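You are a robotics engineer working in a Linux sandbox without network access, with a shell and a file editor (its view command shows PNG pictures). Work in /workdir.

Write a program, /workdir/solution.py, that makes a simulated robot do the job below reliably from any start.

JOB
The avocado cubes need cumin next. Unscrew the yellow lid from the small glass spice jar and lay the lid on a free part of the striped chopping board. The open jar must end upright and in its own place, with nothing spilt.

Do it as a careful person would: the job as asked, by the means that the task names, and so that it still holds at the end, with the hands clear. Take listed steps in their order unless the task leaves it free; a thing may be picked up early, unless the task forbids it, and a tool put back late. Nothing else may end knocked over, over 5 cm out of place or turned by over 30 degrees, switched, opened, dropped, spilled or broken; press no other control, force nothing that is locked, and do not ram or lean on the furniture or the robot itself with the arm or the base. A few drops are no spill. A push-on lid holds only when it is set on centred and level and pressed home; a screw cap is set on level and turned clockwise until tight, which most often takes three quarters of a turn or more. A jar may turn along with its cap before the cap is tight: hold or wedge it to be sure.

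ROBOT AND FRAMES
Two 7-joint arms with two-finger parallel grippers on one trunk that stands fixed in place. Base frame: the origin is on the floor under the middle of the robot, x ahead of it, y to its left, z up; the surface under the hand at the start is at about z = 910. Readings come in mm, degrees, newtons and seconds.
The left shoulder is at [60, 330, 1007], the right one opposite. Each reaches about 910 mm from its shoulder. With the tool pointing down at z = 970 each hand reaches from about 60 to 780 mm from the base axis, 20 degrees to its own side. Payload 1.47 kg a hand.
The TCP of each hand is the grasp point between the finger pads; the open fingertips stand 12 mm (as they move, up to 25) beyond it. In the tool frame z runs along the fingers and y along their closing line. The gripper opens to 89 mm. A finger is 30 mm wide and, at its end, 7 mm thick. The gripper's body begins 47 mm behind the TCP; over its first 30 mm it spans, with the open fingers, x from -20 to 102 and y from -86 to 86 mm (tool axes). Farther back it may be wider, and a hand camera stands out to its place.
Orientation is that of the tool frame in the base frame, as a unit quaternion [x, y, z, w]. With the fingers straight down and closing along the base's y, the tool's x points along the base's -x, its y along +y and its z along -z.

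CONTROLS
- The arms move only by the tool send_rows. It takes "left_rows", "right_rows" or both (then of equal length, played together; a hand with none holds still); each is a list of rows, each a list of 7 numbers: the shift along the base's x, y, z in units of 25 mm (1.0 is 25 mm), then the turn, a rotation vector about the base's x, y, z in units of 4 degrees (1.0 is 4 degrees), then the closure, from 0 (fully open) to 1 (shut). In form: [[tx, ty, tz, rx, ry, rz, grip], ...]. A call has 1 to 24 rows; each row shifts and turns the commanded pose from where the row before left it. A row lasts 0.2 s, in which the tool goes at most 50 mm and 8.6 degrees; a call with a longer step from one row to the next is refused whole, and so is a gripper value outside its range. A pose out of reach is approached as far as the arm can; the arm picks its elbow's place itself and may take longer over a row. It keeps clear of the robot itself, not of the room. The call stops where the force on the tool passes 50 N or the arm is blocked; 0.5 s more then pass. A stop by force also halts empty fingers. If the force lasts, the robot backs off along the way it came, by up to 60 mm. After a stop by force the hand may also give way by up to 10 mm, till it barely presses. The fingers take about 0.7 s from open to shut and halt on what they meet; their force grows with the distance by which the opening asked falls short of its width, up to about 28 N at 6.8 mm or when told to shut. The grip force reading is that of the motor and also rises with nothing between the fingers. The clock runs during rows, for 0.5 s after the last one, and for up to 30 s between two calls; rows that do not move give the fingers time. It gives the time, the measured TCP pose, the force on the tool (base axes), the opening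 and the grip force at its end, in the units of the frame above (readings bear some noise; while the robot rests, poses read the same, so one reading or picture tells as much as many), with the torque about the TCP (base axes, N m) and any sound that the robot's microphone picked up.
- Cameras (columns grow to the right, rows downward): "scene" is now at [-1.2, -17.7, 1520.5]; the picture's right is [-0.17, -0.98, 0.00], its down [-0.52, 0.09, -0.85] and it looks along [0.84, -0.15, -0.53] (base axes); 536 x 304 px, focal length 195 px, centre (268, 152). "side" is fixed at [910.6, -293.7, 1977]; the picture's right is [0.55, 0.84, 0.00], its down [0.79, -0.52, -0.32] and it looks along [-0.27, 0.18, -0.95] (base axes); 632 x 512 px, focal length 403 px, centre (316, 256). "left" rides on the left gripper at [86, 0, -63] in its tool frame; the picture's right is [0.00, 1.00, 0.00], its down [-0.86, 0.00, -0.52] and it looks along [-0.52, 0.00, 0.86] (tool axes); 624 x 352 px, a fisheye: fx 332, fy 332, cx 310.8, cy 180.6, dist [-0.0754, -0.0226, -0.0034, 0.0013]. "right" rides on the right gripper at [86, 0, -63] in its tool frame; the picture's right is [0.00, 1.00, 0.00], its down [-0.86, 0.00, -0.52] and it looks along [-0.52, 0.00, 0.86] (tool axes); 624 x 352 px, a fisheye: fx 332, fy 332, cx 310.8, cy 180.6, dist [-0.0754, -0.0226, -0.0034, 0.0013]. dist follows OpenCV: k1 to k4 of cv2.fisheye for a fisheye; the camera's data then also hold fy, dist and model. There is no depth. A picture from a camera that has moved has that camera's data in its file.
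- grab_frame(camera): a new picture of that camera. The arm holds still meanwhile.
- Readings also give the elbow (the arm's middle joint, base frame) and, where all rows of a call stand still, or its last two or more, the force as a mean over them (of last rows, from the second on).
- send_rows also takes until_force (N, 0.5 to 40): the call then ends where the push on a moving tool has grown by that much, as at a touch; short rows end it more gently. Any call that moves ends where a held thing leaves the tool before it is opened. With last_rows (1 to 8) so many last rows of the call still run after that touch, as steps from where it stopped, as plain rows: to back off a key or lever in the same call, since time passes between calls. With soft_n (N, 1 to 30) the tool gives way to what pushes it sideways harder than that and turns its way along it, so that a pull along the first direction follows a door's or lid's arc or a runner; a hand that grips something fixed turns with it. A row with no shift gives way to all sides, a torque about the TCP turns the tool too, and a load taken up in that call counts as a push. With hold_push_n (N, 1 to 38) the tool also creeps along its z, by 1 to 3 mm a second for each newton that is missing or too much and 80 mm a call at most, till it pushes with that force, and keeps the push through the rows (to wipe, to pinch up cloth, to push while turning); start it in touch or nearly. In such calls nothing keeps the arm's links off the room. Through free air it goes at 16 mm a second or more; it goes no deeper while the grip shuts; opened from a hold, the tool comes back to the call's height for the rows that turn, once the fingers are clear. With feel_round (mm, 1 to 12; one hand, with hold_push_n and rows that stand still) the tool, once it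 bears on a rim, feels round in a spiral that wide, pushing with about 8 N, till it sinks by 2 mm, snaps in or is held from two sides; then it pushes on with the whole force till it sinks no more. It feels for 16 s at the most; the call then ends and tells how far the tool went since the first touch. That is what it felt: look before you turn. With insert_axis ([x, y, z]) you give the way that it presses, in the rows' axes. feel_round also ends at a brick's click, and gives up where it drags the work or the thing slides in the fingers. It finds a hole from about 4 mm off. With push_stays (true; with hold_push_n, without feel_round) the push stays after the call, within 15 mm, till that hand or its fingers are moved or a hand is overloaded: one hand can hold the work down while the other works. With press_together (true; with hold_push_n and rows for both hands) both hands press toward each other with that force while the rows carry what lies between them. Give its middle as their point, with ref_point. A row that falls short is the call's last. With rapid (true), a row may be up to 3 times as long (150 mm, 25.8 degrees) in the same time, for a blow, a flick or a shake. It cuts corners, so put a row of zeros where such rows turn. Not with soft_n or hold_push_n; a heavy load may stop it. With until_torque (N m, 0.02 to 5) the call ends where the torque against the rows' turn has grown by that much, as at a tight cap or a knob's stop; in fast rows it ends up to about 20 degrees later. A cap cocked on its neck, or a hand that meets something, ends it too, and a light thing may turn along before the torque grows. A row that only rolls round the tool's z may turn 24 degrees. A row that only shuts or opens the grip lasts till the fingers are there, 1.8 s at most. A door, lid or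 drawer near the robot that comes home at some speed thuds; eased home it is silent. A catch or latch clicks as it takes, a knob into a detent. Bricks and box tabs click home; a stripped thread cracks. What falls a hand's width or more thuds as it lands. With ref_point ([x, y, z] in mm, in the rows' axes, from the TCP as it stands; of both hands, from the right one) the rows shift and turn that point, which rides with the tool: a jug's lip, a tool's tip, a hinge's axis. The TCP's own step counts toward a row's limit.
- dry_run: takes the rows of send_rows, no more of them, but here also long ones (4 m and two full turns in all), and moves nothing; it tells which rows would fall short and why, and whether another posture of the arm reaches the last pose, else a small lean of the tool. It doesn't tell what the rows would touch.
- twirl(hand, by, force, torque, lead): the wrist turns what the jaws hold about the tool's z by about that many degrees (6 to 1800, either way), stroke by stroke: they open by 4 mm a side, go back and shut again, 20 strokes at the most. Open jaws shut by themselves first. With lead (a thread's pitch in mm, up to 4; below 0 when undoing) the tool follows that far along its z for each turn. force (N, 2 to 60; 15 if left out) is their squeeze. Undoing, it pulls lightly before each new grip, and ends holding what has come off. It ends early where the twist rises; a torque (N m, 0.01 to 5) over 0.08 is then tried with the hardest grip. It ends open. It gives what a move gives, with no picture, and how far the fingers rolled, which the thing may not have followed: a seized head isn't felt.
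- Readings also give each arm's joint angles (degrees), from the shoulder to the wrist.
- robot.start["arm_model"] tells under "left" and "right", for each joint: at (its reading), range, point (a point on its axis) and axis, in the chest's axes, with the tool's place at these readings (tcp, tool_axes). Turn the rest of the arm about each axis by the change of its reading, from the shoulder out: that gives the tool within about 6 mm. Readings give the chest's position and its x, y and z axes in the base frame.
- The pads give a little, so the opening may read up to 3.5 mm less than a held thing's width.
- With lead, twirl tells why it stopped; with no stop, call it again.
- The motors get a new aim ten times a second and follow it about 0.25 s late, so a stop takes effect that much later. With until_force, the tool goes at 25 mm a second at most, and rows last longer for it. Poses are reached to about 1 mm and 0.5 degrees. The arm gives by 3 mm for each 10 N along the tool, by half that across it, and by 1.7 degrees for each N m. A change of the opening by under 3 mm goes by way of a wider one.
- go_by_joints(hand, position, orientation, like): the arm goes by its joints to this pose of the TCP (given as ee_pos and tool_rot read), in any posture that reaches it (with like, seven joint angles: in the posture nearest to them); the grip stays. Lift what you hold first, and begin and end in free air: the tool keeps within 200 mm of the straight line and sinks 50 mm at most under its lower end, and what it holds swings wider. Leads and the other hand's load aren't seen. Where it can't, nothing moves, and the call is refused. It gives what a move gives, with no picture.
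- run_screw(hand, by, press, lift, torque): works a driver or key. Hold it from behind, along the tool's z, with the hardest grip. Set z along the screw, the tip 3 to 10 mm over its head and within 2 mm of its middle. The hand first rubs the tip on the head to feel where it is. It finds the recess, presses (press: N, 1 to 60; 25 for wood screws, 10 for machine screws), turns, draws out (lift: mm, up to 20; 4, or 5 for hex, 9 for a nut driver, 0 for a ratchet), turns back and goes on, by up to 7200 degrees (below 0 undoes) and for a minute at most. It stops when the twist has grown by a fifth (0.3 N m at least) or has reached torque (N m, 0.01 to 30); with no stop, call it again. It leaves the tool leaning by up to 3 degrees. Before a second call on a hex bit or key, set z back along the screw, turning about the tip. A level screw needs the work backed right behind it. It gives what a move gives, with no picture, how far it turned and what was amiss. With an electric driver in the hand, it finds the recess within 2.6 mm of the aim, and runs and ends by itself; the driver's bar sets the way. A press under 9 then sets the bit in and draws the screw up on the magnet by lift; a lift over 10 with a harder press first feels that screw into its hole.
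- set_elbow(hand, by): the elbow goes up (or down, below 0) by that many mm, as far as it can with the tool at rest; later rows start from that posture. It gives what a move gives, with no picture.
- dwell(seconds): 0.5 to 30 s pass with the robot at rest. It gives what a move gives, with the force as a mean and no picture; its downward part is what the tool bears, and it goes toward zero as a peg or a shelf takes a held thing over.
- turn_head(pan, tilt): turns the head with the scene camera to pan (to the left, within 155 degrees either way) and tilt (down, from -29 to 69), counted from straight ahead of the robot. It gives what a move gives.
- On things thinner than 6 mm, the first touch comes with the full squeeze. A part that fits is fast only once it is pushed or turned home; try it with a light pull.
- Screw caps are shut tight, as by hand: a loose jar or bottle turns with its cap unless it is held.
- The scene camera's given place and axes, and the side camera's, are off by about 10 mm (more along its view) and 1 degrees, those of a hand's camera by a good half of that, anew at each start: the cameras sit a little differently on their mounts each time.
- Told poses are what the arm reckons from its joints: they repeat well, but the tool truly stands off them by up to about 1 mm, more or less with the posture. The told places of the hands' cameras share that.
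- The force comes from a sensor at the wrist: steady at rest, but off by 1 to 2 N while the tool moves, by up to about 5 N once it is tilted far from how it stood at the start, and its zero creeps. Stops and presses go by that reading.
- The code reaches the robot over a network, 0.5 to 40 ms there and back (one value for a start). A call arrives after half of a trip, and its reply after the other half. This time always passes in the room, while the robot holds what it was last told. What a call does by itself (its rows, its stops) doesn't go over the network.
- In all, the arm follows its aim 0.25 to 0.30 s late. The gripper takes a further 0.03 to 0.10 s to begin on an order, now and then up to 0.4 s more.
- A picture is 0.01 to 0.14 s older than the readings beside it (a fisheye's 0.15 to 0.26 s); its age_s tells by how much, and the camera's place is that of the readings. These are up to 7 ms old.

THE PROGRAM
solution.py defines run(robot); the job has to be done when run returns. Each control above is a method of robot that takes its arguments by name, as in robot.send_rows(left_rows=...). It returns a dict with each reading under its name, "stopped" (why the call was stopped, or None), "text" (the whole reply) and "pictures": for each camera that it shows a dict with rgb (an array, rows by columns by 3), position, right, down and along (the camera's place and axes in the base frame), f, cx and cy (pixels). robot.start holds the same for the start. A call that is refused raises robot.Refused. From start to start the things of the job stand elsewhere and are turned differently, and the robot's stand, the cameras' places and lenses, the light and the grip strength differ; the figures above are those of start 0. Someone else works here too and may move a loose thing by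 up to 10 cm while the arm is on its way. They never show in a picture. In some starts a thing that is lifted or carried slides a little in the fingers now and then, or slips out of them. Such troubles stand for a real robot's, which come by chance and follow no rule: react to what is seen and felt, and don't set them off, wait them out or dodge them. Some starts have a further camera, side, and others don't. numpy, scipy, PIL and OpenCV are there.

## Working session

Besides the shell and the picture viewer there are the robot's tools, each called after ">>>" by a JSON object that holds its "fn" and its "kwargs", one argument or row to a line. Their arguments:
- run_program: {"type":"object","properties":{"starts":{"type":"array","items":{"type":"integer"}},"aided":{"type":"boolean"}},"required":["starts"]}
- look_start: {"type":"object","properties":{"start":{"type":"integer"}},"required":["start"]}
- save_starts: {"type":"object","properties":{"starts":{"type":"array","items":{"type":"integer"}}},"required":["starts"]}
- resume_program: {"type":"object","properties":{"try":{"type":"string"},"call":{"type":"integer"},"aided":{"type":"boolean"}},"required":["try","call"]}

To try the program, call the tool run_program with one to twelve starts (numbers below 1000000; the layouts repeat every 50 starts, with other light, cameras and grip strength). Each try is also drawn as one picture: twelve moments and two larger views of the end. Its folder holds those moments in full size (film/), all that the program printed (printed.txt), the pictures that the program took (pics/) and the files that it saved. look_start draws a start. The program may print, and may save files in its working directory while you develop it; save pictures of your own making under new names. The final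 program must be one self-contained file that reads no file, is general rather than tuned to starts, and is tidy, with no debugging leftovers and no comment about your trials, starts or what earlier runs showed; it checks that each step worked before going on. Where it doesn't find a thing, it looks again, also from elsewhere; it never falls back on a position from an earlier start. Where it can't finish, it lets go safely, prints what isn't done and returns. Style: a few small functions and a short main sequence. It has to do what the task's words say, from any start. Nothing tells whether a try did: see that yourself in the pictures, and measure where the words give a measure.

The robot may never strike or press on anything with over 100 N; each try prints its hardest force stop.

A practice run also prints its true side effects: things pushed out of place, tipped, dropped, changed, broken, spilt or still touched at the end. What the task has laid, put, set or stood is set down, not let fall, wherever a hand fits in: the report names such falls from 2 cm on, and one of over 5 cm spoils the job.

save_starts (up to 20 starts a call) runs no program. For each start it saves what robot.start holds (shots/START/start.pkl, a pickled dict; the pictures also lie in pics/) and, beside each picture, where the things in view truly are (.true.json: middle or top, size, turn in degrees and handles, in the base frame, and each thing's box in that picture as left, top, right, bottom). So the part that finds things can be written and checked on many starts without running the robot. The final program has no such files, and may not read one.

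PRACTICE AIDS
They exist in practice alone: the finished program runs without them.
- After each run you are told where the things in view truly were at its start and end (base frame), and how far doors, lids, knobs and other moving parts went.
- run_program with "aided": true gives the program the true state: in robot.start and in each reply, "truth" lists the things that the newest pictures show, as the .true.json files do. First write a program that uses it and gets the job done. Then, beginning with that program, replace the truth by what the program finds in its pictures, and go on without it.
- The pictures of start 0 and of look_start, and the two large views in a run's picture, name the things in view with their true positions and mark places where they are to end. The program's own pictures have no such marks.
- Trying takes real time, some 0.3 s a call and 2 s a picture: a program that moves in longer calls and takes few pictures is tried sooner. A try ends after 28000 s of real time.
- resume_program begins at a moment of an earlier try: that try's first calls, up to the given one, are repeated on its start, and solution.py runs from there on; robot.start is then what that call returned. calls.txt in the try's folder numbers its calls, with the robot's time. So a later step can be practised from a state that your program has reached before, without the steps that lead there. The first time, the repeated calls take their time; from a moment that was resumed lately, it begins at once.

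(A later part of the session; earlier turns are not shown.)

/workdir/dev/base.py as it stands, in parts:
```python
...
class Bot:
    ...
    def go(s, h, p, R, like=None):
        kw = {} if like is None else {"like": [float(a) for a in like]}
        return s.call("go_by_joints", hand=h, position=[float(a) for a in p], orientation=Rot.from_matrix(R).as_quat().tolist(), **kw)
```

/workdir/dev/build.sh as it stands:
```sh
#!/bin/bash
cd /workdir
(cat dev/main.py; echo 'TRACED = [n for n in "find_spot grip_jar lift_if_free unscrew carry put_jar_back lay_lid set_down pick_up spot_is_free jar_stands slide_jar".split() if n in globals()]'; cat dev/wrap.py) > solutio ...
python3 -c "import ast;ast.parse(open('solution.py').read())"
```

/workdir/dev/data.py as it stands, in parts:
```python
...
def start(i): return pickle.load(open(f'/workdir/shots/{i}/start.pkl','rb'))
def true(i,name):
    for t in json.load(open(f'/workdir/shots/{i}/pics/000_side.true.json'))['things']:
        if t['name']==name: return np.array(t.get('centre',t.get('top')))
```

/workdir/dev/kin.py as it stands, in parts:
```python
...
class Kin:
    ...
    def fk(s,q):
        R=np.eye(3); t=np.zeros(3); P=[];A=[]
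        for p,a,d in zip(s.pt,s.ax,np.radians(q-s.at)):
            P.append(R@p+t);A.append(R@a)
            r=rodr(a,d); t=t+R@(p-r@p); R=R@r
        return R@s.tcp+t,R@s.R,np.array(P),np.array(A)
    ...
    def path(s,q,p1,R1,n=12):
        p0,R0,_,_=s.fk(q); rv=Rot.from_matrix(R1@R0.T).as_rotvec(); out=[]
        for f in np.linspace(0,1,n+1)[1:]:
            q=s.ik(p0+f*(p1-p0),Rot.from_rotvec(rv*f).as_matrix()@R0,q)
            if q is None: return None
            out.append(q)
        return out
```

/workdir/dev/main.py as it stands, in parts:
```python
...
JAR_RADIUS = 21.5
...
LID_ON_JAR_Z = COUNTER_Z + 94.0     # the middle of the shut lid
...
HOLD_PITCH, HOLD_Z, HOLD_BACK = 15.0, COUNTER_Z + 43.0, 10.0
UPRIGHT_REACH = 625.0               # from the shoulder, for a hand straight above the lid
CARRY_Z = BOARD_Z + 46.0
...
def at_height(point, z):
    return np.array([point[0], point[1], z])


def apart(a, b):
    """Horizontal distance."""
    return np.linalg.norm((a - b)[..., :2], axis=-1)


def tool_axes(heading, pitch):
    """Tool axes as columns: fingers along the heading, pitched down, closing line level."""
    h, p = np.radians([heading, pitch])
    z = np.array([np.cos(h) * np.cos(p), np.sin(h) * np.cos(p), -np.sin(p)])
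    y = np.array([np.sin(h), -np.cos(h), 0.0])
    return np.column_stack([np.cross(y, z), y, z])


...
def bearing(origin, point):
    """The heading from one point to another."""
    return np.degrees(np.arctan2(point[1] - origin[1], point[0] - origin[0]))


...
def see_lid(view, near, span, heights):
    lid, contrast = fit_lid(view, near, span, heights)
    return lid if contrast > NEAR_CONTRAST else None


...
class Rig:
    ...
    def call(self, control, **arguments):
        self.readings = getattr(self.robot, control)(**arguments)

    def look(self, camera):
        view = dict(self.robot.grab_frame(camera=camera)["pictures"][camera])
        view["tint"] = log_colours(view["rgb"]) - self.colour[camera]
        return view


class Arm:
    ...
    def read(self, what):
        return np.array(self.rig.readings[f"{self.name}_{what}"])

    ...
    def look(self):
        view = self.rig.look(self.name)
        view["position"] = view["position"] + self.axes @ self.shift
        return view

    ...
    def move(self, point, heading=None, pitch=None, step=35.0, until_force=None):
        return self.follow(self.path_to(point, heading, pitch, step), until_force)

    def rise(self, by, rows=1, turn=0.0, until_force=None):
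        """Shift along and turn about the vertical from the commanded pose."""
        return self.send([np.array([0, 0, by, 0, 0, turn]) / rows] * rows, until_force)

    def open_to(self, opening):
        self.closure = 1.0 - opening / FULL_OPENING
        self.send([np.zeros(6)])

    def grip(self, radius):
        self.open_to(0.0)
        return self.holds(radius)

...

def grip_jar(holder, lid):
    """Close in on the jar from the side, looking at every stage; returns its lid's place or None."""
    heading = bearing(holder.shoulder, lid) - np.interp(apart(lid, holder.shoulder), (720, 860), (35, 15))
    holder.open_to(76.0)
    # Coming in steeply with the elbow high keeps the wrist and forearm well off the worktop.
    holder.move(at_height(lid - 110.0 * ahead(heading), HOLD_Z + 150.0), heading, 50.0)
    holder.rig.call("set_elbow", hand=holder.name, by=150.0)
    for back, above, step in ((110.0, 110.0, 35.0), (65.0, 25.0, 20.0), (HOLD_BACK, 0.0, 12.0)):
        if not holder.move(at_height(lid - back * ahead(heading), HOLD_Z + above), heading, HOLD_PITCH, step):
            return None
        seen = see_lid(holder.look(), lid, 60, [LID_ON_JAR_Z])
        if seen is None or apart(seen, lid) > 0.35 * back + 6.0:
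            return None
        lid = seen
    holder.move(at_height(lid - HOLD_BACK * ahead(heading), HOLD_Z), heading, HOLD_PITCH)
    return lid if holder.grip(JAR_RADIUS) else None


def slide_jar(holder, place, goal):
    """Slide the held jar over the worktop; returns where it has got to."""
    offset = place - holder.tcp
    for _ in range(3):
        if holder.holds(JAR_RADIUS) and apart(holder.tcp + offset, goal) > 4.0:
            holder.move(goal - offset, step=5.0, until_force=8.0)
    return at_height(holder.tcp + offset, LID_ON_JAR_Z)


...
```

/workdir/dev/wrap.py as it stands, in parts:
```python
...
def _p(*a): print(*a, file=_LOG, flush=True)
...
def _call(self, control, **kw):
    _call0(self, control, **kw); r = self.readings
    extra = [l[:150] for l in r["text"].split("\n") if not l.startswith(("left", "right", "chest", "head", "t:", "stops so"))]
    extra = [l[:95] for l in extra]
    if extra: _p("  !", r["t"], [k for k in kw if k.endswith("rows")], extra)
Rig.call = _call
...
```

```bash
cd /workdir && for d in runs/011* runs/012* runs/013*; do echo == $d; cut -c1-200 $d/printed.txt | head -40; done; cat dev/data.py
```

```text
== runs/011_start6
go [ 526.   -5. 1063.   72.   15.] [119. -60. -81. 137.   5.  -2. -68.] [ 226. -525. 1159.] []
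go [538.  42. 991.  72.  14.] [134. -68. -94. 134.   1. -12. -74.] [ 286. -492. 1113.] ['the right wrist leant on something, up to 35 N']
go [550.  80. 998.  72.  14.] [142. -67. -95. 127.   2. -14. -73.] [ 305. -457. 1118.] ['the right wrist leant on something, up to 59 N', 'stops so far: 1', 'stopped in row 5 (right hand): the arm was
[ 368.  219. 1046.  -38.   16.]
elbow -30 [550.  80. 998.  72.  14.] [ 145.  -75.  -82.  117.   71.  -18. -144.] [ 320. -450. 1089.] ['stops so far: 1']
  after rows [551.  79. 997.  72.  14.] [ 145.  -75.  -82.  117.   71.  -18. -144.] [ 319. -450. 1090.] ['stops so far: 1']
elbow -30 [551.  79. 998.  72.  14.] [ 146.  -81.  -78.  114.   78.  -23. -154.] [ 328. -447. 1063.] ['stops so far: 1']
  after rows [551.  79. 998.  72.  14.] [ 146.  -81.  -78.  114.   78.  -23. -154.] [ 328. -447. 1064.] ['stops so far: 1']
elbow 30 [551.  79. 998.  72.  14.] [ 145.  -76.  -81.  116.   72.  -18. -145.] [ 320. -450. 1088.] ['stops so far: 1']
  after rows [550.  79. 998.  72.  14.] [ 145.  -76.  -81.  116.   72.  -18. -145.] [ 320. -450. 1087.] ['stops so far: 1']
elbow 30 [550.  79. 998.  72.  14.] [142. -69. -90. 126.  26. -14. -96.] [ 307. -457. 1114.] ['stops so far: 1']
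  after rows [550.  79. 998.  72.  14.] [142. -69. -90. 126.  26. -14. -96.] [ 307. -457. 1113.] ['stops so far: 1']
elbow 30 [550.  79. 998.  72.  14.] [ 147.  -59. -113.  117.  -71.  -18.    2.] [ 306. -433. 1140.] ['the right forearm leant on something, up to 6 N', 'stops so far: 1']
  after rows [550.  79. 998.  72.  14.] [ 147.  -59. -113.  117.  -71.  -18.    2.] [ 306. -433. 1139.] ['stops so far: 1']
== runs/012_start10
left [ 397.   54. 1062.  -94.   15.] [  90.  -52.  -65.  146.   42.   35. -102.] [ 106.  549. 1204.] []
 -40 [ 397.   54. 1062.  -94.   15.] [ 93. -60. -67. 148.  29.  30. -93.] [ 121.  570. 1172.] []
go [393.   9. 977. -94.  15.] [ 109.  -64.  -82.  150.   30.   15. -105.] [ 195.  559. 1141.] []
go [390. -41. 953. -94.  15.] [ 123.  -68.  -87.  147.   31.    5. -107.] [ 253.  528. 1117.] []
 elb [391. -41. 954. -94.  15.] [123. -72. -89. 148.  14.   4. -94.] [ 255.  534. 1100.] []
 elb [391. -41. 954. -94.  15.] [123. -76. -93. 148. -10.   3. -76.] [ 258.  540. 1078.] []
 elb [387. -43. 960. -94.  15.] [123. -77. -95. 148. -22.   4. -66.] [ 260.  543. 1067.] ['the left forearm leant on something, up to 43 N', 'stopped (left hand): the arm was blocked; the commanded po
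back [ 480.  281. 1150.   -0.   50.] [ -6. -40.  12. 138.   6.  42.   2.] [ -86.  303. 1265.] []
right [ 392. -167. 1063.   92.   15.] [ 76. -76. -70. 149.   5.  46. -79.] [  39. -613. 1095.] []
 -40 [ 392. -167. 1063.   92.   15.] [ 78. -83. -72. 149.  -5.  46. -70.] [  50. -623. 1059.] []
go [ 392. -121.  978.   92.   15.] [ 85. -82. -86. 155. -11.  33. -78.] [  88. -623. 1054.] []
go [390. -71. 953.  92.  15.] [ 96. -80. -92. 156. -13.  21. -79.] [ 143. -611. 1059.] []
 elb [390. -71. 954.  92.  15.] [ 96. -84. -93. 155. -23.  22. -71.] [ 143. -614. 1036.] ['the right forearm leant on something, up to 19 N']
back [ 481. -281. 1150.   -0.   50.] [  5. -39.   3. 138.  -5.  41.  11.] [ -83. -340. 1268.] []
== runs/012_start3
left [ 405.  288. 1063.  -77.   15.] [ 56. -82. -71. 149.  -0.  53. -75.] [ -59.  596. 1067.] []
 -40 [ 405.  288. 1063.  -77.   15.] [ 59. -90. -72. 148. -11.  54. -66.] [ -49.  607. 1024.] []
go [416. 244. 978. -77.  15.] [ 63. -87. -87. 155. -18.  41. -74.] [ -28.  614. 1025.] []
go [427. 196. 953. -77.  15.] [ 72. -84. -92. 157. -20.  29. -75.] [  20.  624. 1034.] []
 elb [426. 195. 955. -77.  15.] [ 72. -87. -93. 157. -26.  30. -70.] [  18.  625. 1018.] ['the left forearm leant on something, up to 16 N', 'stopped (left hand): the arm was blocked (forearm on somet
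back [ 480.  281. 1150.    0.   50.] [  6. -39.   2. 138.  -6.  41.  11.] [ -83.  342. 1268.] []
right [ 424.   71. 1063.   86.   15.] [125. -59. -75. 141.  26.   0. -85.] [ 242. -499. 1171.] []
 -40 [ 423.   71. 1063.   86.   15.] [127. -65. -83. 141. -24.  -0. -44.] [ 258. -510. 1137.] []
go [426. 117. 978.  86.  15.] [142. -67. -99. 138. -27. -12. -50.] [ 307. -458. 1113.] []
go [430. 141. 972.  86.  15.] [ 148.  -67. -101.  134.  -26.  -14.  -51.] [ 320. -432. 1111.] ['the right forearm leant on something, up to 29 N', 'stopped in row 4 (right hand): the arm was blocked; 
 elb [430. 140. 972.  86.  14.] [ 148.  -74.  -86.  131.   45.  -15. -119.] [ 326. -434. 1090.] ['the right forearm leant on something, up to 6 N']
back [ 480. -280. 1150.    0.   50.] [ 35. -42. -19. 137. -31.  47.  30.] [ -60. -433. 1259.] []
== runs/012_start7
left [ 524.  228. 1063.  -60.   15.] [ 78. -72. -76. 148.  -8.  15. -63.] [  54.  609. 1111.] []
 -40 [ 524.  228. 1063.  -60.   15.] [ 81. -80. -79. 146. -31.  18. -46.] [  64.  621. 1070.] []
go [547. 189. 978. -60.  15.] [ 92. -78. -94. 146. -35.   4. -52.] [ 122.  616. 1064.] []
go [560. 168. 971. -60.  15.] [ 98. -77. -96. 143. -35.   0. -52.] [ 152.  606. 1069.] ['the left forearm leant on something, up to 19 N', 'stopped in row 4 (left hand): the arm was blocked; the comma
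 elb [558. 165. 976. -61.  14.] [ 98. -78. -97. 142. -44.   1. -45.] [ 153.  607. 1062.] ['the left forearm leant on something, up to 59 N', 'stopped (left hand): the arm was blocked; the commanded po
back [ 480.  281. 1151.    0.   50.] [ -8. -40.  13. 138.   8.  42.   1.] [ -87.  299. 1264.] []
right [ 546.   29. 1063.   72.   15.] [128. -59. -86. 131.   3.  -4. -64.] [ 253. -494. 1163.] []
 -40 [ 545.   28. 1063.   72.   15.] [129. -66. -92. 126. -55.   0. -17.] [ 269. -507. 1123.] []
go [560.  71. 978.  72.  15.] [ 144.  -65. -109.  120.  -55.  -14.  -19.] [ 310. -451. 1114.] []
go [564.  88. 969.  72.  15.] [ 148.  -65. -111.  118.  -54.  -15.  -20.] [ 318. -432. 1115.] ['the right forearm leant on something, up to 20 N', 'stopped in row 4 (right hand): the arm was blocked; 
 elb [567.  87. 973.  72.  15.] [ 148.  -65. -110.  119.  -48.  -15.  -26.] [ 317. -435. 1114.] ['the right forearm leant on something, up to 29 N', 'stopped (right hand): the arm was blocked; the com
back [ 480. -279. 1150.   -0.   50.] [  97.   40. -131.  108. -126.  -67.  141.] [  80. -165. 1254.] []
== runs/013_start10
left [ 377.   54. 1104.  -85.   50.] [ 39. -30. -10. 134.  33.  56. -70.] [ -14.  402. 1286.] []
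 +150 [ 377.   54. 1104.  -85.   50.] [ 39. -30. -10. 134.  33.  56. -70.] [ -14.  402. 1286.] []
go [ 376.   54. 1062.  -85.   14.] [  55.  -35.  -34.  152.   77.   46. -119.] [   9.  456. 1272.] []
go [381.   8. 978. -85.  15.] [  64.  -16.  -39.  151.   98.   51. -140.] [  71.  383. 1300.] []
go [385. -40. 953. -85.  15.] [  68.   -5.  -37.  146.  110.   54. -146.] [  96.  326. 1303.] []
back [ 480.  281. 1150.   -0.   50.] [-23. -44.  24. 138.  24.  44. -11.] [ -85.  244. 1252.] []
right [ 358. -162. 1101.   75.   50.] [ 50. -53. -28. 145.   7.  57. -51.] [ -54. -504. 1220.] []
 +150 [ 358. -162. 1102.   75.   50.] [  9. -44.  -1. 143.  38.  69. -76.] [-105. -359. 1253.] []
go [ 358. -163. 1062.   75.   15.] [  18.  -47.  -23.  163.   68.   61. -113.] [-107. -406. 1241.] []
go [ 370. -118.  978.   75.   15.] [  28.  -30.  -24.  165.   88.   56. -135.] [ -24. -399. 1284.] []
go [382. -69. 953.  75.  15.] [  35.  -19.  -19.  160.  103.   54. -144.] [  29. -372. 1300.] []
back [ 480. -280. 1150.   -0.   50.] [-33. -46.  30. 136.  32.  48. -17.] [ -78. -210. 1242.] []
== runs/013_start3
left [ 368.  273. 1102.  -57.   50.] [ 35. -62. -31. 148.   0.  60. -45.] [-119.  490. 1183.] []
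 +150 [ 368.  272. 1103.  -57.   50.] [-11. -49.  -3. 145.  37.  73. -78.] [-125.  296. 1238.] []
go [ 369.  273. 1063.  -57.   15.] [  -4.  -54.  -25.  166.   62.   63. -108.] [-152.  339. 1216.] []
go [394. 234. 977. -57.  15.] [   8.  -38.  -26.  169.   81.   55. -131.] [ -78.  373. 1267.] []
go [421. 192. 953. -57.  15.] [  17.  -26.  -23.  166.   99.   53. -143.] [ -14.  374. 1292.] []
back [ 480.  280. 1149.   -0.   50.] [-38. -49.  33. 136.  38.  50. -21.] [ -74.  189. 1232.] []
right [ 426.   70. 1104.   89.   50.] [ 40.  -7.  -2. 114.  39.  52. -70.] [  73. -322. 1304.] []
 +150 [ 426.   70. 1103.   89.   50.] [ 40.  -7.  -2. 115.  39.  52. -70.] [  73. -322. 1304.] []
go [ 428.   70. 1064.   89.   15.] [  42.   -6.  -11.  131.   95.   55. -123.] [  83. -323. 1304.] []
go [428. 115. 978.  89.  15.] [  43.    8.   -8.  129.  107.   56. -137.] [ 132. -273. 1290.] []
go [428. 165. 952.  89.  15.] [  46.   16.   -5.  122.  113.   53. -140.] [ 154. -240. 1275.] []
back [ 480. -280. 1150.   -0.   50.] [-24. -44.  25. 137.  24.  45. -11.] [ -83. -241. 1252.] []
== runs/013_start7
left [ 510.  221. 1103.  -56.   50.] [ 51. -31. -41. 130.  11.  46. -53.] [  13.  443. 1278.] []
 +150 [ 510.  221. 1103.  -56.   50.] [ 30. -25. -24. 129.  27.  49. -64.] [   3.  388. 1293.] []
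go [ 510.  223. 1062.  -56.   15.] [  53.  -36.  -52.  146.   74.   33. -118.] [   5.  472. 1263.] []
go [535. 185. 979. -57.  15.] [  76.  -20.  -74.  143.   97.   40. -142.] [  87.  428. 1287.] []
go [562. 143. 952. -56.  15.] [ 110.  -15. -103.  137.  108.   43. -149.] [ 138.  393. 1287.] []
back [ 480.  280. 1150.   -0.   50.] [-22. -43.  23. 137.  22.  44. -10.] [ -85.  249. 1254.] []
right [ 546.   23. 1103.   77.   50.] [ 45.   4. -18. 102.  40.  52. -68.] [ 122. -292. 1296.] []
 +150 [ 546.   23. 1103.   77.   50.] [ 45.   4. -18. 102.  40.  52. -68.] [ 122. -292. 1296.] []
go [ 546.   22. 1063.   77.   15.] [  39.    4.  -18.  120.   97.   55. -122.] [ 126. -298. 1295.] []
go [555.  68. 979.  77.  15.] [  43.   17.  -18.  117.  110.   56. -133.] [ 170. -251. 1272.] []
go [568. 116. 953.  77.  15.] [  44.   26.  -16.  110.  115.   54. -134.] [ 193. -221. 1250.] []
back [ 480. -281. 1150.    0.   50.] [-19. -42.  21. 137.  18.  44.  -7.] [ -85. -262. 1258.] []
import json,pickle,numpy as np,glob
from PIL import Image
def load(png):
    c=json.load(open(png[:-4]+'.json'))
    c={k:(np.array(v) if isinstance(v,list) else v) for k,v in c.items()}
    c['rgb']=np.array(Image.open(png).convert('RGB')); return c
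def start(i): return pickle.load(open(f'/workdir/shots/{i}/start.pkl','rb'))
def true(i,name):
    for t in json.load(open(f'/workdir/shots/{i}/pics/000_side.true.json'))['things']:
        if t['name']==name: return np.array(t.get('centre',t.get('top')))
```

View /workdir/runs/015_start16/film.png

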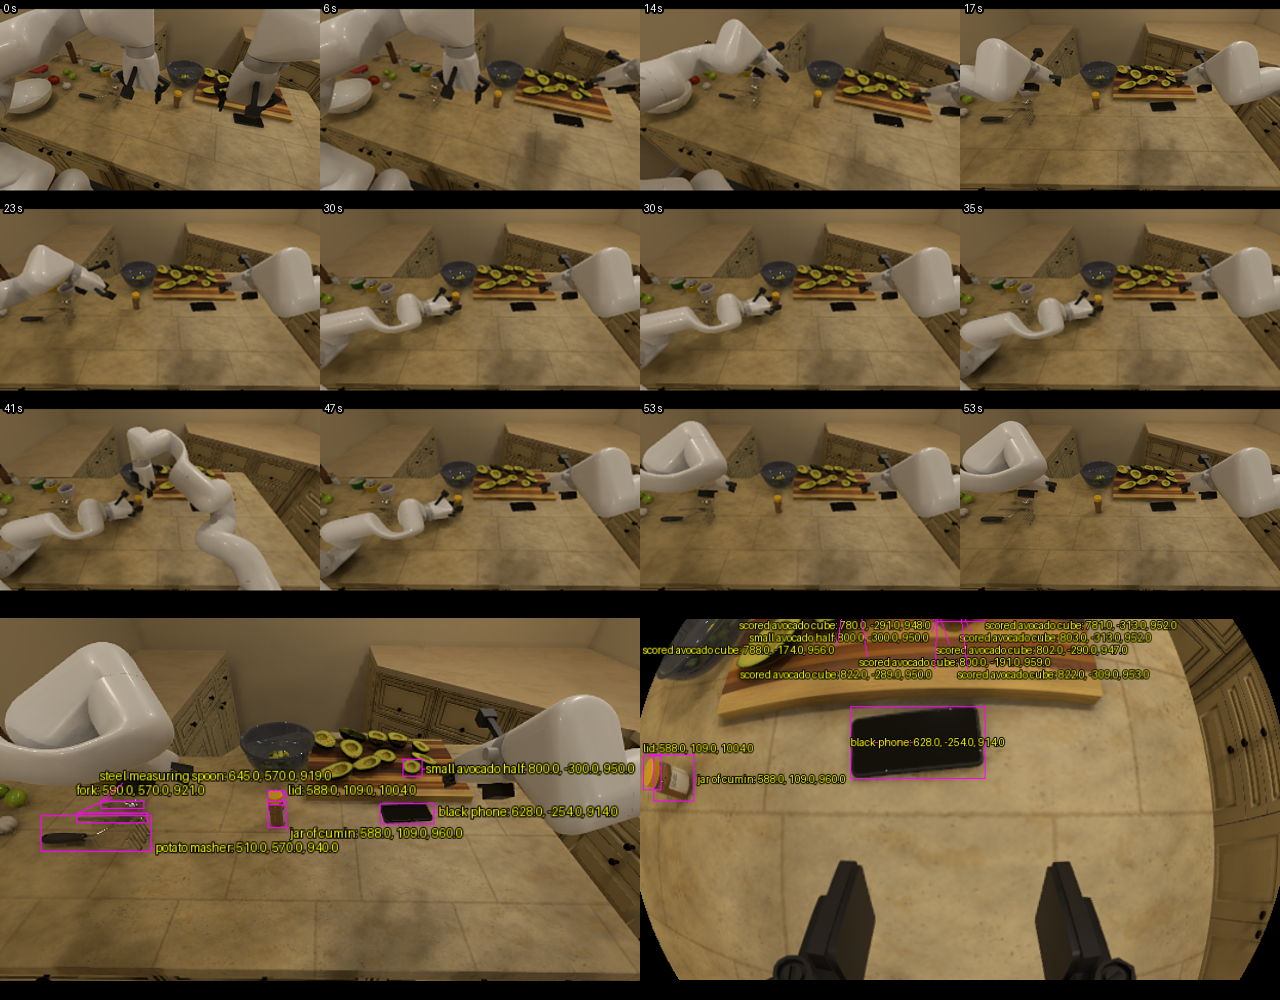

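```bash
cd /workdir && cp dev/main.py dev/main_v2.py && cat > dev/t16.py <<'E'
import numpy as np
from kin import *
from data import start
from scipy.optimize import minimize
np.set_printoptions(precision=0,suppress=True,linewidth=200)
K=Kin(start(0),'left')
def ahead(h): return np.array([np.cos(np.radians(h)),np.sin(np.radians(h)),0])
import importlib.util,sys
import main as M
sh=np.array([60,330,0.])
def nearest(p,R,like):
    def con(q):
        pp,RR,_,_=K.fk(q); return np.r_[(p-pp)/100,Rot.from_matrix(R@RR.T).as_rotvec()]
    r=minimize(lambda q:((q-like)**2).sum()/1e4,like,constraints={'type':'eq','fun':con},bounds=K.rng,method='SLSQP',options={'maxiter':300})
    return r.x if np.abs(con(r.x)).max()<1e-2 else None
like=np.array([10,-15,-10,140,95,65,-120.])
for lid in [(614,122),(386,74),(425,181),(653,173),(700,260),(330,260),(511,-234),(435,-227),(600,-300),(330,-300),(720,0),(300,0)]:
    lid=np.array([*lid,0.]); d=M.apart(lid,sh)
    h=M.bearing(sh,lid)-np.interp(d,(720,860),(35,15))
    R=M.tool_axes(h,15)
    q=nearest(M.at_height(lid-110*ahead(h),953+150),R,like)
    if q is None: print(lid,'none'); continue
    out=K.path(q,M.at_height(lid-65*ahead(h),978),R); 
    o2=out and K.path(out[-1],M.at_height(lid-10*ahead(h),953),R)
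    print(lid[:2],int(d),q,K.fk(q)[2][3][2].round(),'->',o2 and o2[-1],o2 and K.fk(o2[-1])[2][3][2].round())
E
cd dev && python3 t16.py
```

```text
[614. 122.] 591 [   6.  -16.  -11.  136.   89.   55. -116.] 1303.0 -> [  12.   11.   -6.  129.  114.   54. -142.] 1286.0
[386.  74.] 414 [  -2.  -49.  -11.  159.   71.   75. -108.] 1238.0 -> [  12.  -20.    0.  163.  104.   61. -143.] 1300.0
[425. 181.] 394 [ -15.  -54.  -16.  161.   65.   74. -105.] 1221.0 -> [   1.  -24.   -7.  166.  101.   59. -142.] 1295.0
[653. 173.] 613 [   4.  -12.  -13.  132.   90.   54. -117.] 1304.0 -> [  10.   14.   -9.  125.  114.   53. -140.] 1279.0
[700. 260.] 643 [   1.   -7.  -17.  126.   91.   53. -117.] 1304.0 -> [   5.   19.  -13.  119.  114.   54. -138.] 1268.0
[330. 260.] 278 [ -43.  -66.  -30.  163.   46.   98. -101.] 1166.0 -> None None
[ 511. -234.] 722 [  28.    7.    5.  111.   93.   50. -115.] 1292.0 -> [  34.   31.    9.  100.  108.   43. -134.] 1231.0
[ 435. -227.] 671 [  25.   -2.   10.  121.   93.   54. -116.] 1301.0 -> [  32.   23.   14.  112.  110.   45. -139.] 1256.0
[ 600. -300.] 829 [  40.   19.    5.   95.  106.   24. -116.] 1267.0 -> [  45.   48.    4.   71.  120.   23. -131.] 1165.0
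[ 330. -300.] 685 [  33.    1.   13.  119.   93.   53. -116.] 1299.0 -> [  41.   26.   17.  108.  108.   43. -138.] 1248.0
[720.   0.] 737 [  13.    8.   -4.  110.   96.   48. -114.] 1290.0 -> [  18.   33.    0.   97.  113.   44. -133.] 1225.0
[300.   0.] 408 [  10.  -50.   -9.  160.   71.   78. -108.] 1236.0 -> [  23.  -21.    4.  164.  104.   62. -142.] 1299.0
```

```bash
cd /workdir/dev && cat >> t16.py <<'E'
print()
for lid in [(330,260),(350,250),(325,181),(290,100),(290,0),(400,280),(380,200)]:
  for off in (35,50,65):
    lid=np.array([*lid[:2],0.]); d=M.apart(lid,sh)
    h=M.bearing(sh,lid)-off
    R=M.tool_axes(h,15)
    q=nearest(M.at_height(lid-110*ahead(h),953+150),R,like)
    if q is None: print(lid,'none'); continue
    out=K.path(q,M.at_height(lid-65*ahead(h),978),R); 
    o2=out and K.path(out[-1],M.at_height(lid-10*ahead(h),953),R)
    print(lid[:2],int(d),off,int(h),q,K.fk(q)[2][3][2].round(),'->',o2 and o2[-1],o2 and K.fk(o2[-1])[2][3][2].round())
from data import true
print([true(i,'lid')[:2].round().tolist() for i in range(20)])
E
python3 t16.py | tail -23
```

```text
[330. 260.] 278 35 -49 [ -43.  -66.  -30.  163.   46.   98. -101.] 1166.0 -> None None
[330. 260.] 278 50 -64 [ -25.  -46.  -35.  151.   45.  100. -113.] 1243.0 -> [ -14.  -36.  -29.  172.   59.   75. -135.] 1271.0
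[330. 260.] 278 65 -79 [ -11.  -27.  -40.  138.   44.  108. -123.] 1286.0 -> [  -4.  -20.  -34.  159.   54.   85. -142.] 1298.0
[350. 250.] 300 35 -50 [ -38.  -66.  -27.  164.   49.   93. -101.] 1171.0 -> None None
[350. 250.] 300 50 -65 [ -22.  -44.  -33.  151.   48.   97. -113.] 1249.0 -> [  -9.  -31.  -27.  169.   65.   73. -137.] 1282.0
[350. 250.] 300 65 -80 [  -9.  -24.  -38.  136.   47.  107. -124.] 1291.0 -> [  -1.  -16.  -32.  157.   58.   85. -143.] 1301.0
[325. 181.] 304 35 -64 [ -27.  -64.  -24.  164.   51.   95. -103.] 1180.0 -> None None
[325. 181.] 304 50 -79 [ -12.  -41.  -29.  150.   50.   99. -115.] 1257.0 -> [  -0.  -29.  -21.  169.   67.   76. -139.] 1287.0
[325. 181.] 304 65 -94 [  -2.  -22.  -32.  136.   49.  109. -126.] 1296.0 -> [   5.  -14.  -24.  156.   60.   87. -144.] 1303.0
[290. 100.] 325 35 -80 [ -12.  -61.  -19.  163.   57.   93. -105.] 1194.0 -> None None
[290. 100.] 325 50 -95 [  -0.  -37.  -23.  149.   54.   99. -118.] 1269.0 -> [  11.  -24.  -12.  166.   73.   77. -141.] 1295.0
[290. 100.] 325 65 -110 [  10.  -18.  -26.  134.   52.  109. -126.] 1300.0 -> [  17.  -10.  -18.  153.   63.   87. -145.] 1304.0
[290.   0.] 402 35 -90 [  10.  -51.   -9.  160.   70.   79. -108.] 1233.0 -> [  23.  -23.    4.  165.  103.   63. -141.] 1298.0
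[290.   0.] 402 50 -105 [  13.  -28.  -13.  144.   65.   92. -119.] 1291.0 -> [  23.  -11.   -2.  154.   85.   74. -142.] 1305.0
[290.   0.] 402 65 -120 [  13.   -9.  -11.  127.   61.  105. -126.] 1304.0 -> [  21.    0.   -2.  142.   72.   85. -143.] 1300.0
[400. 280.] 343 35 -43 [ -35.  -63.  -23.  164.   56.   82. -101.] 1185.0 -> [ -13.  -38.  -14.  175.   90.   58. -136.] 1268.0
[400. 280.] 343 50 -58 [ -21.  -40.  -32.  149.   52.   90. -113.] 1260.0 -> [  -7.  -23.  -27.  164.   74.   70. -140.] 1295.0
[400. 280.] 343 65 -73 [ -10.  -20.  -38.  133.   52.  103. -123.] 1297.0 -> [  -2.   -9.  -32.  151.   65.   84. -144.] 1303.0
[380. 200.] 345 35 -57 [ -25.  -61.  -21.  164.   58.   84. -103.] 1192.0 -> [  -5.  -37.   -9.  175.   92.   61. -137.] 1272.0
[380. 200.] 345 50 -72 [ -12.  -38.  -28.  149.   54.   92. -115.] 1267.0 -> [   1.  -22.  -21.  163.   75.   73. -141.] 1298.0
[380. 200.] 345 65 -87 [  -4.  -18.  -32.  133.   53.  105. -125.] 1300.0 -> [   4.   -8.  -24.  151.   65.   85. -144.] 1304.0
[[600.0, 90.0], [665.0, 63.0], [631.0, -5.0], [424.0, 180.0], [506.0, -134.0], [569.0, -69.0], [479.0, -206.0], [593.0, 133.0], [527.0, 135.0], [467.0, 152.0], [385.0, -59.0], [450.0, 122.0], [554.0, 70.0], [512.0, -232.0], [651.0, 172.0], [455.0, 67.0], [614.0, 123.0], [386.0, 74.0], [433.0, -226.0], [582.0, 169.0]]
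```

```bash
cd /workdir && python3 - <<'E'
import re
s=open('dev/main.py').read()
old=s[s.index('def grip_jar'):s.index('def slide_jar')]
new='''def grip_jar(holder, lid):
    """Close in on the jar from the side, looking at every stage; returns its lid's place or None."""
    slant = np.interp(apart(lid, holder.shoulder), (300, 420, 720, 860), (52, 35, 35, 15))
    heading = bearing(holder.shoulder, lid) - slant
    holder.open_to(76.0)
    holder.go_by_joints(at_height(lid - 110.0 * ahead(heading), HOLD_Z + 140.0), heading, HOLD_PITCH, ELBOW_UP)
    for tolerance, back, above in ((45.0, 65.0, 25.0), (28.0, HOLD_BACK, 0.0), (9.0, HOLD_BACK, 0.0)):
        seen = see_lid(holder.look(), lid, 60, [LID_ON_JAR_Z])
        if seen is None or apart(seen, lid) > tolerance:
            return None
        lid = seen
        if not holder.move(at_height(lid - back * ahead(heading), HOLD_Z + above), step=12.0 + 0.4 * above):
            return None
    return lid if holder.grip(JAR_RADIUS) else None


'''
new=new.replace("HOLD_Z + above), step=12.0 + 0.4 * above):","HOLD_Z + above), heading, HOLD_PITCH,\n                           step=12.0 + 0.4 * above):")
s=s.replace(old,new)
s=s.replace('''    def rise(self, by''','''    def go_by_joints(self, point, heading, pitch, posture):
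        orientation = Rotation.from_matrix(tool_axes(heading, pitch)).as_quat()
        self.rig.call("go_by_joints", hand=self.name, position=point.tolist(),
                      orientation=orientation.tolist(), like=posture)

    def rise(self, by''')
s=s.replace('''UPRIGHT_REACH =''','''ELBOW_UP = [10, -15, -10, 140, 95, 65, -120]    # joint angles that keep the forearm off the worktop
UPRIGHT_REACH =''',1)
open('dev/main.py','w').write(s)
w=open('dev/wrap.py').read()
if 'go_by_joints' not in w:
    w=w.replace('''    if extra: _p(''','''    if control == "go_by_joints": _p("  joints", r["t"], r["left_ee_pos"], np.round(r["left_joint angles"]), r["left_elbow"])
    if extra: _p(''')
open('dev/wrap.py','w').write(w)
E
dev/build.sh
```

```text
(no output)
```

>>> {"fn": "run_program", "kwargs": {
  "starts": [16,18,13,17],
  "aided": true
}}

```text
start 16: the program ran to its end; ended at 121 s after 76 calls; force stops 0; side effects: none; picture: runs/016_start16/film.png
truly, at the start (base frame, mm): jar of cumin middle [614.0, 123.0, 960.0], turned 90.0 degrees; chopping board top [847.0, -235.0, 935.0], turned -90.0 degrees; lid middle [614.0, 123.0, 1004.0], turned 90.0 degrees; black phone middle [628.0, -254.0, 914.0], turned -85.0 degrees; scored avocado cube middle [742.0, -59.0, 953.0], turned 103.0 degrees; scored avocado cube middle [747.0, -80.0, 956.0], turned 103.0 degrees; scored avocado cube middle [744.0, -36.0, 951.0], turned 103.0 degrees; scored avocado cube middle [761.0, -98.0, 960.0], turned 103.0 degrees; third worktop cupboard drawer middle [435.0, 110.0, 761.0], slid to 0.0 (shut 0.0, open 340.0)
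truly, at the end (base frame, mm): jar of cumin middle [614.0, 123.0, 960.0], turned 90.0 degrees; chopping board top [847.0, -235.0, 935.0], turned -90.0 degrees; black phone middle [628.0, -254.0, 914.0], turned -85.0 degrees; lid middle [735.0, -378.0, 944.0], turned 61.0 degrees; potato masher middle [510.0, 570.0, 940.0], turned -90.0 degrees; fork middle [590.0, 570.0, 921.0], turned -90.0 degrees; scored avocado cube middle [781.0, -313.0, 952.0], turned -177.0 degrees; scored avocado cube middle [780.0, -291.0, 948.0], turned -177.0 degrees; scored avocado cube middle [803.0, -313.0, 952.0], turned -177.0 degrees; small avocado half middle [800.0, -300.0, 950.0], turned -177.0 degrees; scored avocado cube middle [802.0, -290.0, 947.0], turned -177.0 degrees; steel measuring spoon middle [645.0, 570.0, 919.0], turned -90.0 degrees; scored avocado cube middle [788.0, -174.0, 956.0], turned 97.0 degrees; scored avocado cube middle [800.0, -191.0, 959.0], turned 97.0 degrees; scored avocado cube middle [822.0, -309.0, 953.0], turned -177.0 degrees; scored avocado cube middle [822.0, -289.0, 950.0], turned -177.0 degrees
truly, parts that move: third worktop cupboard drawer slides from 0 (shut) to 340 (open) mm: 0 at the start, 0 to 0 on the way, 0 at the end
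Done: the jar stands open and its lid lies on the board.

start 18: the program ran to its end; ended at 109 s after 74 calls; force stops 0; side effects: none; picture: runs/016_start18/film.png
truly, at the start (base frame, mm): jar of cumin middle [433.0, -226.0, 960.0], turned 28.0 degrees; chopping board top [847.0, -235.0, 935.0], turned -90.0 degrees; lid middle [433.0, -226.0, 1004.0], turned 28.0 degrees; black phone middle [628.0, -254.0, 914.0], turned -85.0 degrees
truly, at the end (base frame, mm): jar of cumin middle [434.0, -227.0, 960.0], turned 28.0 degrees; chopping board top [847.0, -235.0, 935.0], turned -90.0 degrees; black phone middle [628.0, -254.0, 914.0], turned -85.0 degrees; lid middle [735.0, -374.0, 944.0], turned 44.0 degrees; potato masher middle [510.0, 570.0, 940.0], turned -90.0 degrees; fork middle [590.0, 570.0, 921.0], turned -90.0 degrees; scored avocado cube middle [781.0, -312.0, 952.0], turned -177.0 degrees; scored avocado cube middle [780.0, -291.0, 948.0], turned -177.0 degrees; scored avocado cube middle [803.0, -313.0, 952.0], turned -177.0 degrees; small avocado half middle [800.0, -300.0, 950.0], turned -177.0 degrees; scored avocado cube middle [802.0, -290.0, 947.0], turned -177.0 degrees; steel measuring spoon middle [645.0, 570.0, 919.0], turned -90.0 degrees; scored avocado cube middle [788.0, -174.0, 956.0], turned 97.0 degrees; scored avocado cube middle [801.0, -191.0, 959.0], turned 97.0 degrees; scored avocado cube middle [822.0, -309.0, 953.0], turned -177.0 degrees; scored avocado cube middle [822.0, -289.0, 950.0], turned -177.0 degrees
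truly, parts that move: fourth worktop cupboard drawer slides from 0 (shut) to 340 (open) mm: 0 at the start, 0 to 0 on the way, 0 at the end; third worktop cupboard drawer slides from 0 (shut) to 340 (open) mm: 0 at the start, 0 to 0 on the way, 0 at the end
Done: the jar stands open and its lid lies on the board.

start 13: the program ran to its end; ended at 113 s after 74 calls; force stops 0; side effects: none; picture: runs/016_start13/film.png
truly, at the start (base frame, mm): jar of cumin middle [512.0, -232.0, 960.0], turned 37.0 degrees; chopping board top [847.0, -185.0, 935.0], turned -90.0 degrees; lid middle [512.0, -232.0, 1004.0], turned 37.0 degrees
truly, at the end (base frame, mm): jar of cumin middle [513.0, -232.0, 960.0], turned 38.0 degrees; chopping board top [847.0, -185.0, 935.0], turned -90.0 degrees; black phone middle [628.0, -204.0, 914.0], turned -85.0 degrees; lid middle [734.0, -332.0, 944.0], turned 42.0 degrees; scored avocado cube middle [781.0, -262.0, 952.0], turned -177.0 degrees; scored avocado cube middle [780.0, -241.0, 948.0], turned -177.0 degrees; scored avocado cube middle [803.0, -263.0, 952.0], turned -177.0 degrees; dab of avocado pulp middle [772.0, 174.0, 938.0], turned -90.0 degrees; small avocado half middle [800.0, -250.0, 950.0], turned -177.0 degrees; scored avocado cube middle [802.0, -240.0, 947.0], turned -177.0 degrees; potato masher middle [510.0, 620.0, 940.0], turned -90.0 degrees; fourth worktop cupboard drawer middle [435.0, -320.0, 761.0], slid to 0.0 (shut 0.0, open 340.0); scored avocado cube middle [822.0, -259.0, 953.0], turned -177.0 degrees; fork middle [590.0, 620.0, 921.0], turned -90.0 degrees; avocado cube middle [805.0, 210.0, 940.0], turned -99.0 degrees; scored avocado cube middle [822.0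, -239.0, 950.0], turned -177.0 degrees
truly, parts that move: fourth worktop cupboard drawer slides from 0 (shut) to 340 (open) mm: 0 at the start, 0 to 0 on the way, 0 at the end; third worktop cupboard drawer slides from 0 (shut) to 340 (open) mm: 0 at the start, 0 to 0 on the way, 0 at the end
Done: the jar stands open and its lid lies on the board.

start 17: the program ran to its end; ended at 109 s after 75 calls; force stops 0; side effects: none; picture: runs/016_start17/film.png
truly, at the start (base frame, mm): jar of cumin middle [386.0, 74.0, 960.0], turned 91.0 degrees; chopping board top [847.0, -235.0, 935.0], turned -90.0 degrees; lid middle [386.0, 74.0, 1004.0], turned 91.0 degrees; black phone middle [628.0, -254.0, 914.0], turned -85.0 degrees
truly, at the end (base frame, mm): jar of cumin middle [386.0, 75.0, 960.0], turned 91.0 degrees; chopping board top [847.0, -235.0, 935.0], turned -90.0 degrees; black phone middle [628.0, -254.0, 914.0], turned -85.0 degrees; lid middle [737.0, -384.0, 944.0], turned 57.0 degrees; potato masher middle [510.0, 570.0, 940.0], turned -90.0 degrees; fork middle [590.0, 570.0, 921.0], turned -90.0 degrees; scored avocado cube middle [781.0, -313.0, 952.0], turned -177.0 degrees; scored avocado cube middle [780.0, -291.0, 948.0], turned -177.0 degrees; scored avocado cube middle [803.0, -313.0, 952.0], turned -177.0 degrees; small avocado half middle [800.0, -300.0, 950.0], turned -177.0 degrees; scored avocado cube middle [802.0, -290.0, 947.0], turned -177.0 degrees; steel measuring spoon middle [645.0, 570.0, 919.0], turned -90.0 degrees; scored avocado cube middle [788.0, -174.0, 956.0], turned 97.0 degrees; scored avocado cube middle [800.0, -191.0, 959.0], turned 97.0 degrees; scored avocado cube middle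 [822.0, -309.0, 953.0], turned -177.0 degrees; scored avocado cube middle [822.0, -289.0, 950.0], turned -177.0 degrees
truly, parts that move: third worktop cupboard drawer slides from 0 (shut) to 340 (open) mm: 0 at the start, 0 to 0 on the way, 0 at the end
Done: the jar stands open and its lid lies on the board.
```

```bash
cd /workdir && for s in 16 13; do cut -c1-200 runs/016_start$s/log.txt; done; grep -h "joints\|^grip_jar\|leant" runs/016_start1[78]/log.txt | cut -c1-200
```

```text
find_spot t=7 -> [ 736. -378.  935.] | right [ 640.8 -301.  1150.1    0.1   50.1] w88.7 F[ 2.  -0.3 -0.7] q[ 16  -8 -12 112  -7  35   8]
  fit 3 right 440 [ 618.1  110.7 1004. ] c=0.56 err [  4.1 -12.3   0. ] tilt 0
  fit 3 left 440 [ 616.6  123.1 1004. ] c=0.70 err [2.6 0.1 0. ] tilt 0
  fit 3 scene 440 [ 586.3  131.5 1004. ] c=0.79 err [-27.7   8.5   0. ] tilt 0
  joints 23.9 [524.1, 221.8, 1093.1] [   4.  -21.  -11.  141.   87.   56. -117.] [6.0, 342.9, 1299.0]
  fit 4 left 60 [ 613.9  120.7 1004. ] c=0.54 err [-0.1 -2.3  0. ] tilt 0
  fit 5 left 60 [ 614.1  123.  1004. ] c=0.89 err [0.1 0.  0. ] tilt 0
  fit 6 left 60 [ 614.8  121.2 1004. ] c=0.74 err [ 0.8 -1.8  0. ] tilt 0
grip_jar t=30 -> [ 614.8  121.2 1004. ] | left [609.3 130.  953.6 -55.7  14.9] w42.5 F[ 0.5  0.2 -1.1] q[  11   11   -5  129  113   54 -142]
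slide_jar t=35 -> [ 543.7   63.6 1004. ] | left [538.2  72.4 953.6 -55.9  14.9] w42.5 F[ 1.2  0.4 -0.9] q[  16    1    1  140  125   48 -148]
  fit 7 right 24 [ 544.7   64.8 1004. ] c=0.74 err [ 1.7 -0.2 -1. ] tilt 0
lift_if_free t=51 -> False | right [ 544.5   64.6 1023.1  -16.    90.1] w38.8 F[ 0.3  0.9 -2. ] q[ 22  35  28  63 -15  86  63]
lift_if_free t=63 -> False | right [ 544.6   65.  1022.4  -16.2   90.2] w38.8 F[-1.   0.8 -3.9] q[ 23  35  27  62 -15  86  63]
lift_if_free t=76 -> False | right [ 544.4   64.8 1023.2  -15.7   90.2] w39.1 F[ 0.3  1.1 -6.4] q[ 22  35  28  63 -15  86  62]
lift_if_free t=92 -> True | right [ 544.7   64.4 1053.7  -16.    90. ] w39.1 F[-0.3  0.2  0. ] q[ 24  36  27  56 -15  91  62]
unscrew t=92 -> None | left [539.7  72.3 953.3 -55.7  14.8] w42.5 F[ 1.  -0.1  4. ] q[  16    2    1  140  125   48 -148]
carry t=98 -> True | right [ 683.8 -374.1  980.9   -4.    86.7] w39.1 F[ 0.5  0.3 -0.2] q[-18  29  19  77 -10  72   5]
spot_is_free t=98 -> True
carry t=100 -> True | right [ 735.6 -378.3  980.7   -3.9   86.7] w39.1 F[ 0.   0.6 -0.2] q[-13  44  17  54 -12  81   5]
  ! 102.1 ['right_rows'] ['stopped in row 9 (right hand): the force on the tool changed by as much as was asked; the comma']
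set_down t=105 -> True | right [ 731.2 -378.6 1023.    -4.    86.7] w54.1 F[0.1 0.4 0.2] q[-11  45  16  44 -12  88   4]
  fit 9 right 40 [ 737.1 -378.1  944. ] c=0.85 err [ 2.1 -0.1  0. ] tilt 0
lay_lid t=105 -> True | right [ 731.2 -378.6 1023.    -4.    86.7] w54.1 F[0.1 0.4 0.2] q[-11  45  16  44 -12  88   4]
slide_jar t=113 -> [ 614.7  120.9 1004. ] | left [609.6 130.4 953.7 -55.7  15. ] w42.5 F[ 0.3 -0.4 -0.8] q[  10   11   -4  129  113   53 -141]
jar_stands t=116 -> True
put_jar_back t=120 -> True | left [ 480.2  300.3 1149.3   -0.    50.3] w76.2 F[ 0.3  0.4 -0.5] q[-31 -45  26 137  30  47 -18]
find_spot t=8 -> [ 734. -330.  935.] | right [ 639.1 -300.4 1149.4   -0.1   50. ] w88.9 F[-0.1  0.3 -0.3] q[-39 -10  40 113   8  35  -2]
  fit 3 right 440 [ 512.4 -230.9 1004. ] c=0.78 err [0.4 1.1 0. ] tilt 0
  fit 3 left 440 [ 713.6  117.4 1004. ] c=0.41 err [201.6 349.4   0. ] tilt 0
  fit 3 scene 440 [ 503.  -232.8 1004. ] c=0.73 err [-9.  -0.8  0. ] tilt 0
  joints 24.9 [505.0, -121.1, 1093.1] [  25.    8.    7.  112.   93.   51. -116.] [139.0, 284.9, 1291.0]
  fit 4 left 60 [ 511.5 -233.7 1004. ] c=0.88 err [-0.5 -1.7  0. ] tilt 0
  fit 5 left 60 [ 510.5 -233.3 1004. ] c=0.99 err [-1.5 -1.3  0. ] tilt 0
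  fit 6 left 60 [ 511.9 -235.  1004. ] c=0.92 err [-0.1 -3.   0. ] tilt 0
grip_jar t=31 -> [ 511.9 -235.  1004. ] | left [ 511.5 -225.6  952.8  -86.    15.1] w42.5 F[ 1.9 -0.3 -4.3] q[  32   32   12   99  107   42 -134]
slide_jar t=31 -> [ 511.9 -235.  1004. ] | left [ 511.5 -225.6  952.8  -86.    15.1] w42.5 F[ 1.9 -0.3 -4.3] q[  32   32   12   99  107   42 -134]
  fit 7 right 24 [ 514.6 -232.1 1004. ] c=0.79 err [ 1.6 -0.1  0. ] tilt 0
lift_if_free t=49 -> False | right [ 513.4 -231.1 1022.1  -45.8   90.2] w39.2 F[-3.5  1.4 -0.2] q[-66 -10  73 110  10  73  50]
lift_if_free t=62 -> False | right [ 513.6 -231.5 1023.2  -46.5   90. ] w39.2 F[-3.7  2.7  1.4] q[-64 -10  72 111  10  73  51]
lift_if_free t=75 -> False | right [ 514.6 -230.8 1024.3  -45.5   90.3] w39.2 F[-5.7  2.3  1.3] q[-64  -8  72 110   8  73  52]
lift_if_free t=90 -> True | right [ 517.2 -234.  1052.3  -46.2   89.7] w38.9 F[-0.1 -0.1 -0.2] q[-61  -8  68 106   8  77  52]
unscrew t=90 -> None | left [ 512.8 -225.6  952.9  -85.9   14.9] w42.5 F[ 3.6 -0.7 -1.2] q[  32   32   12   99  107   42 -135]
carry t=94 -> True | right [ 683.1 -329.1  981.2   -0.1   87.4] w38.9 F[ 0.   0.3 -0.3] q[-39  43  61  75 -38  80  20]
spot_is_free t=94 -> True
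carry t=95 -> True | right [ 733.2 -331.4  981.4   -0.2   87.5] w38.9 F[ 0.  -0.2 -0.3] q[-24  53  54  52 -41  88  16]
  ! 97.7 ['right_rows'] ['stopped in row 9 (right hand): the force on the tool changed by as much as was asked; the comma']
set_down t=100 -> True | right [ 730.3 -330.6 1023.1   -0.2   87.5] w54.0 F[ 0.  -0.1 -0.2] q[-19  52  52  41 -40  95  13]
  fit 9 right 40 [ 734.2 -330.   944. ] c=0.81 err [0.2 2.  0. ] tilt 0
lay_lid t=100 -> True | right [ 730.3 -330.6 1023.1   -0.2   87.5] w54.0 F[ 0.  -0.1 -0.2] q[-19  52  52  41 -40  95  13]
slide_jar t=104 -> [ 511.9 -235.  1004. ] | left [ 511.6 -225.6  952.9  -86.    15. ] w42.5 F[ 2.  -0.2 -4.9] q[  32   32   12   99  107   42 -134]
jar_stands t=107 -> True
put_jar_back t=112 -> True | left [ 480.   299.5 1150.1    0.2   50.1] w76.0 F[-0.8 -1.8 -1.8] q[-27 -44  24 137  26  46 -15]
  joints 23.5 [353.3, 187.6, 1093.7] [ -16.  -45.   -3.  158.   73.   86. -113.] [-104.9, 285.0, 1249.9]
grip_jar t=29 -> [ 386.3   74.9 1004. ] | left [383.8  84.4 953.9 -74.7  15. ] w41.6 F[1.9 1.7 2.1] q[  -3  -20   14  162  104   66 -142]
  joints 24.3 [431.6, -108.3, 1092.9] [  24.   -3.   10.  124.   94.   55. -118.] [91.1, 307.0, 1302.2]
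grip_jar t=30 -> [ 434.3 -225.9 1004. ] | left [ 434.5 -215.3  953.7  -91.1   14.8] w42.8 F[-0.1  1.1  0.4] q[  34   23   12  112  110   46 -139]
```

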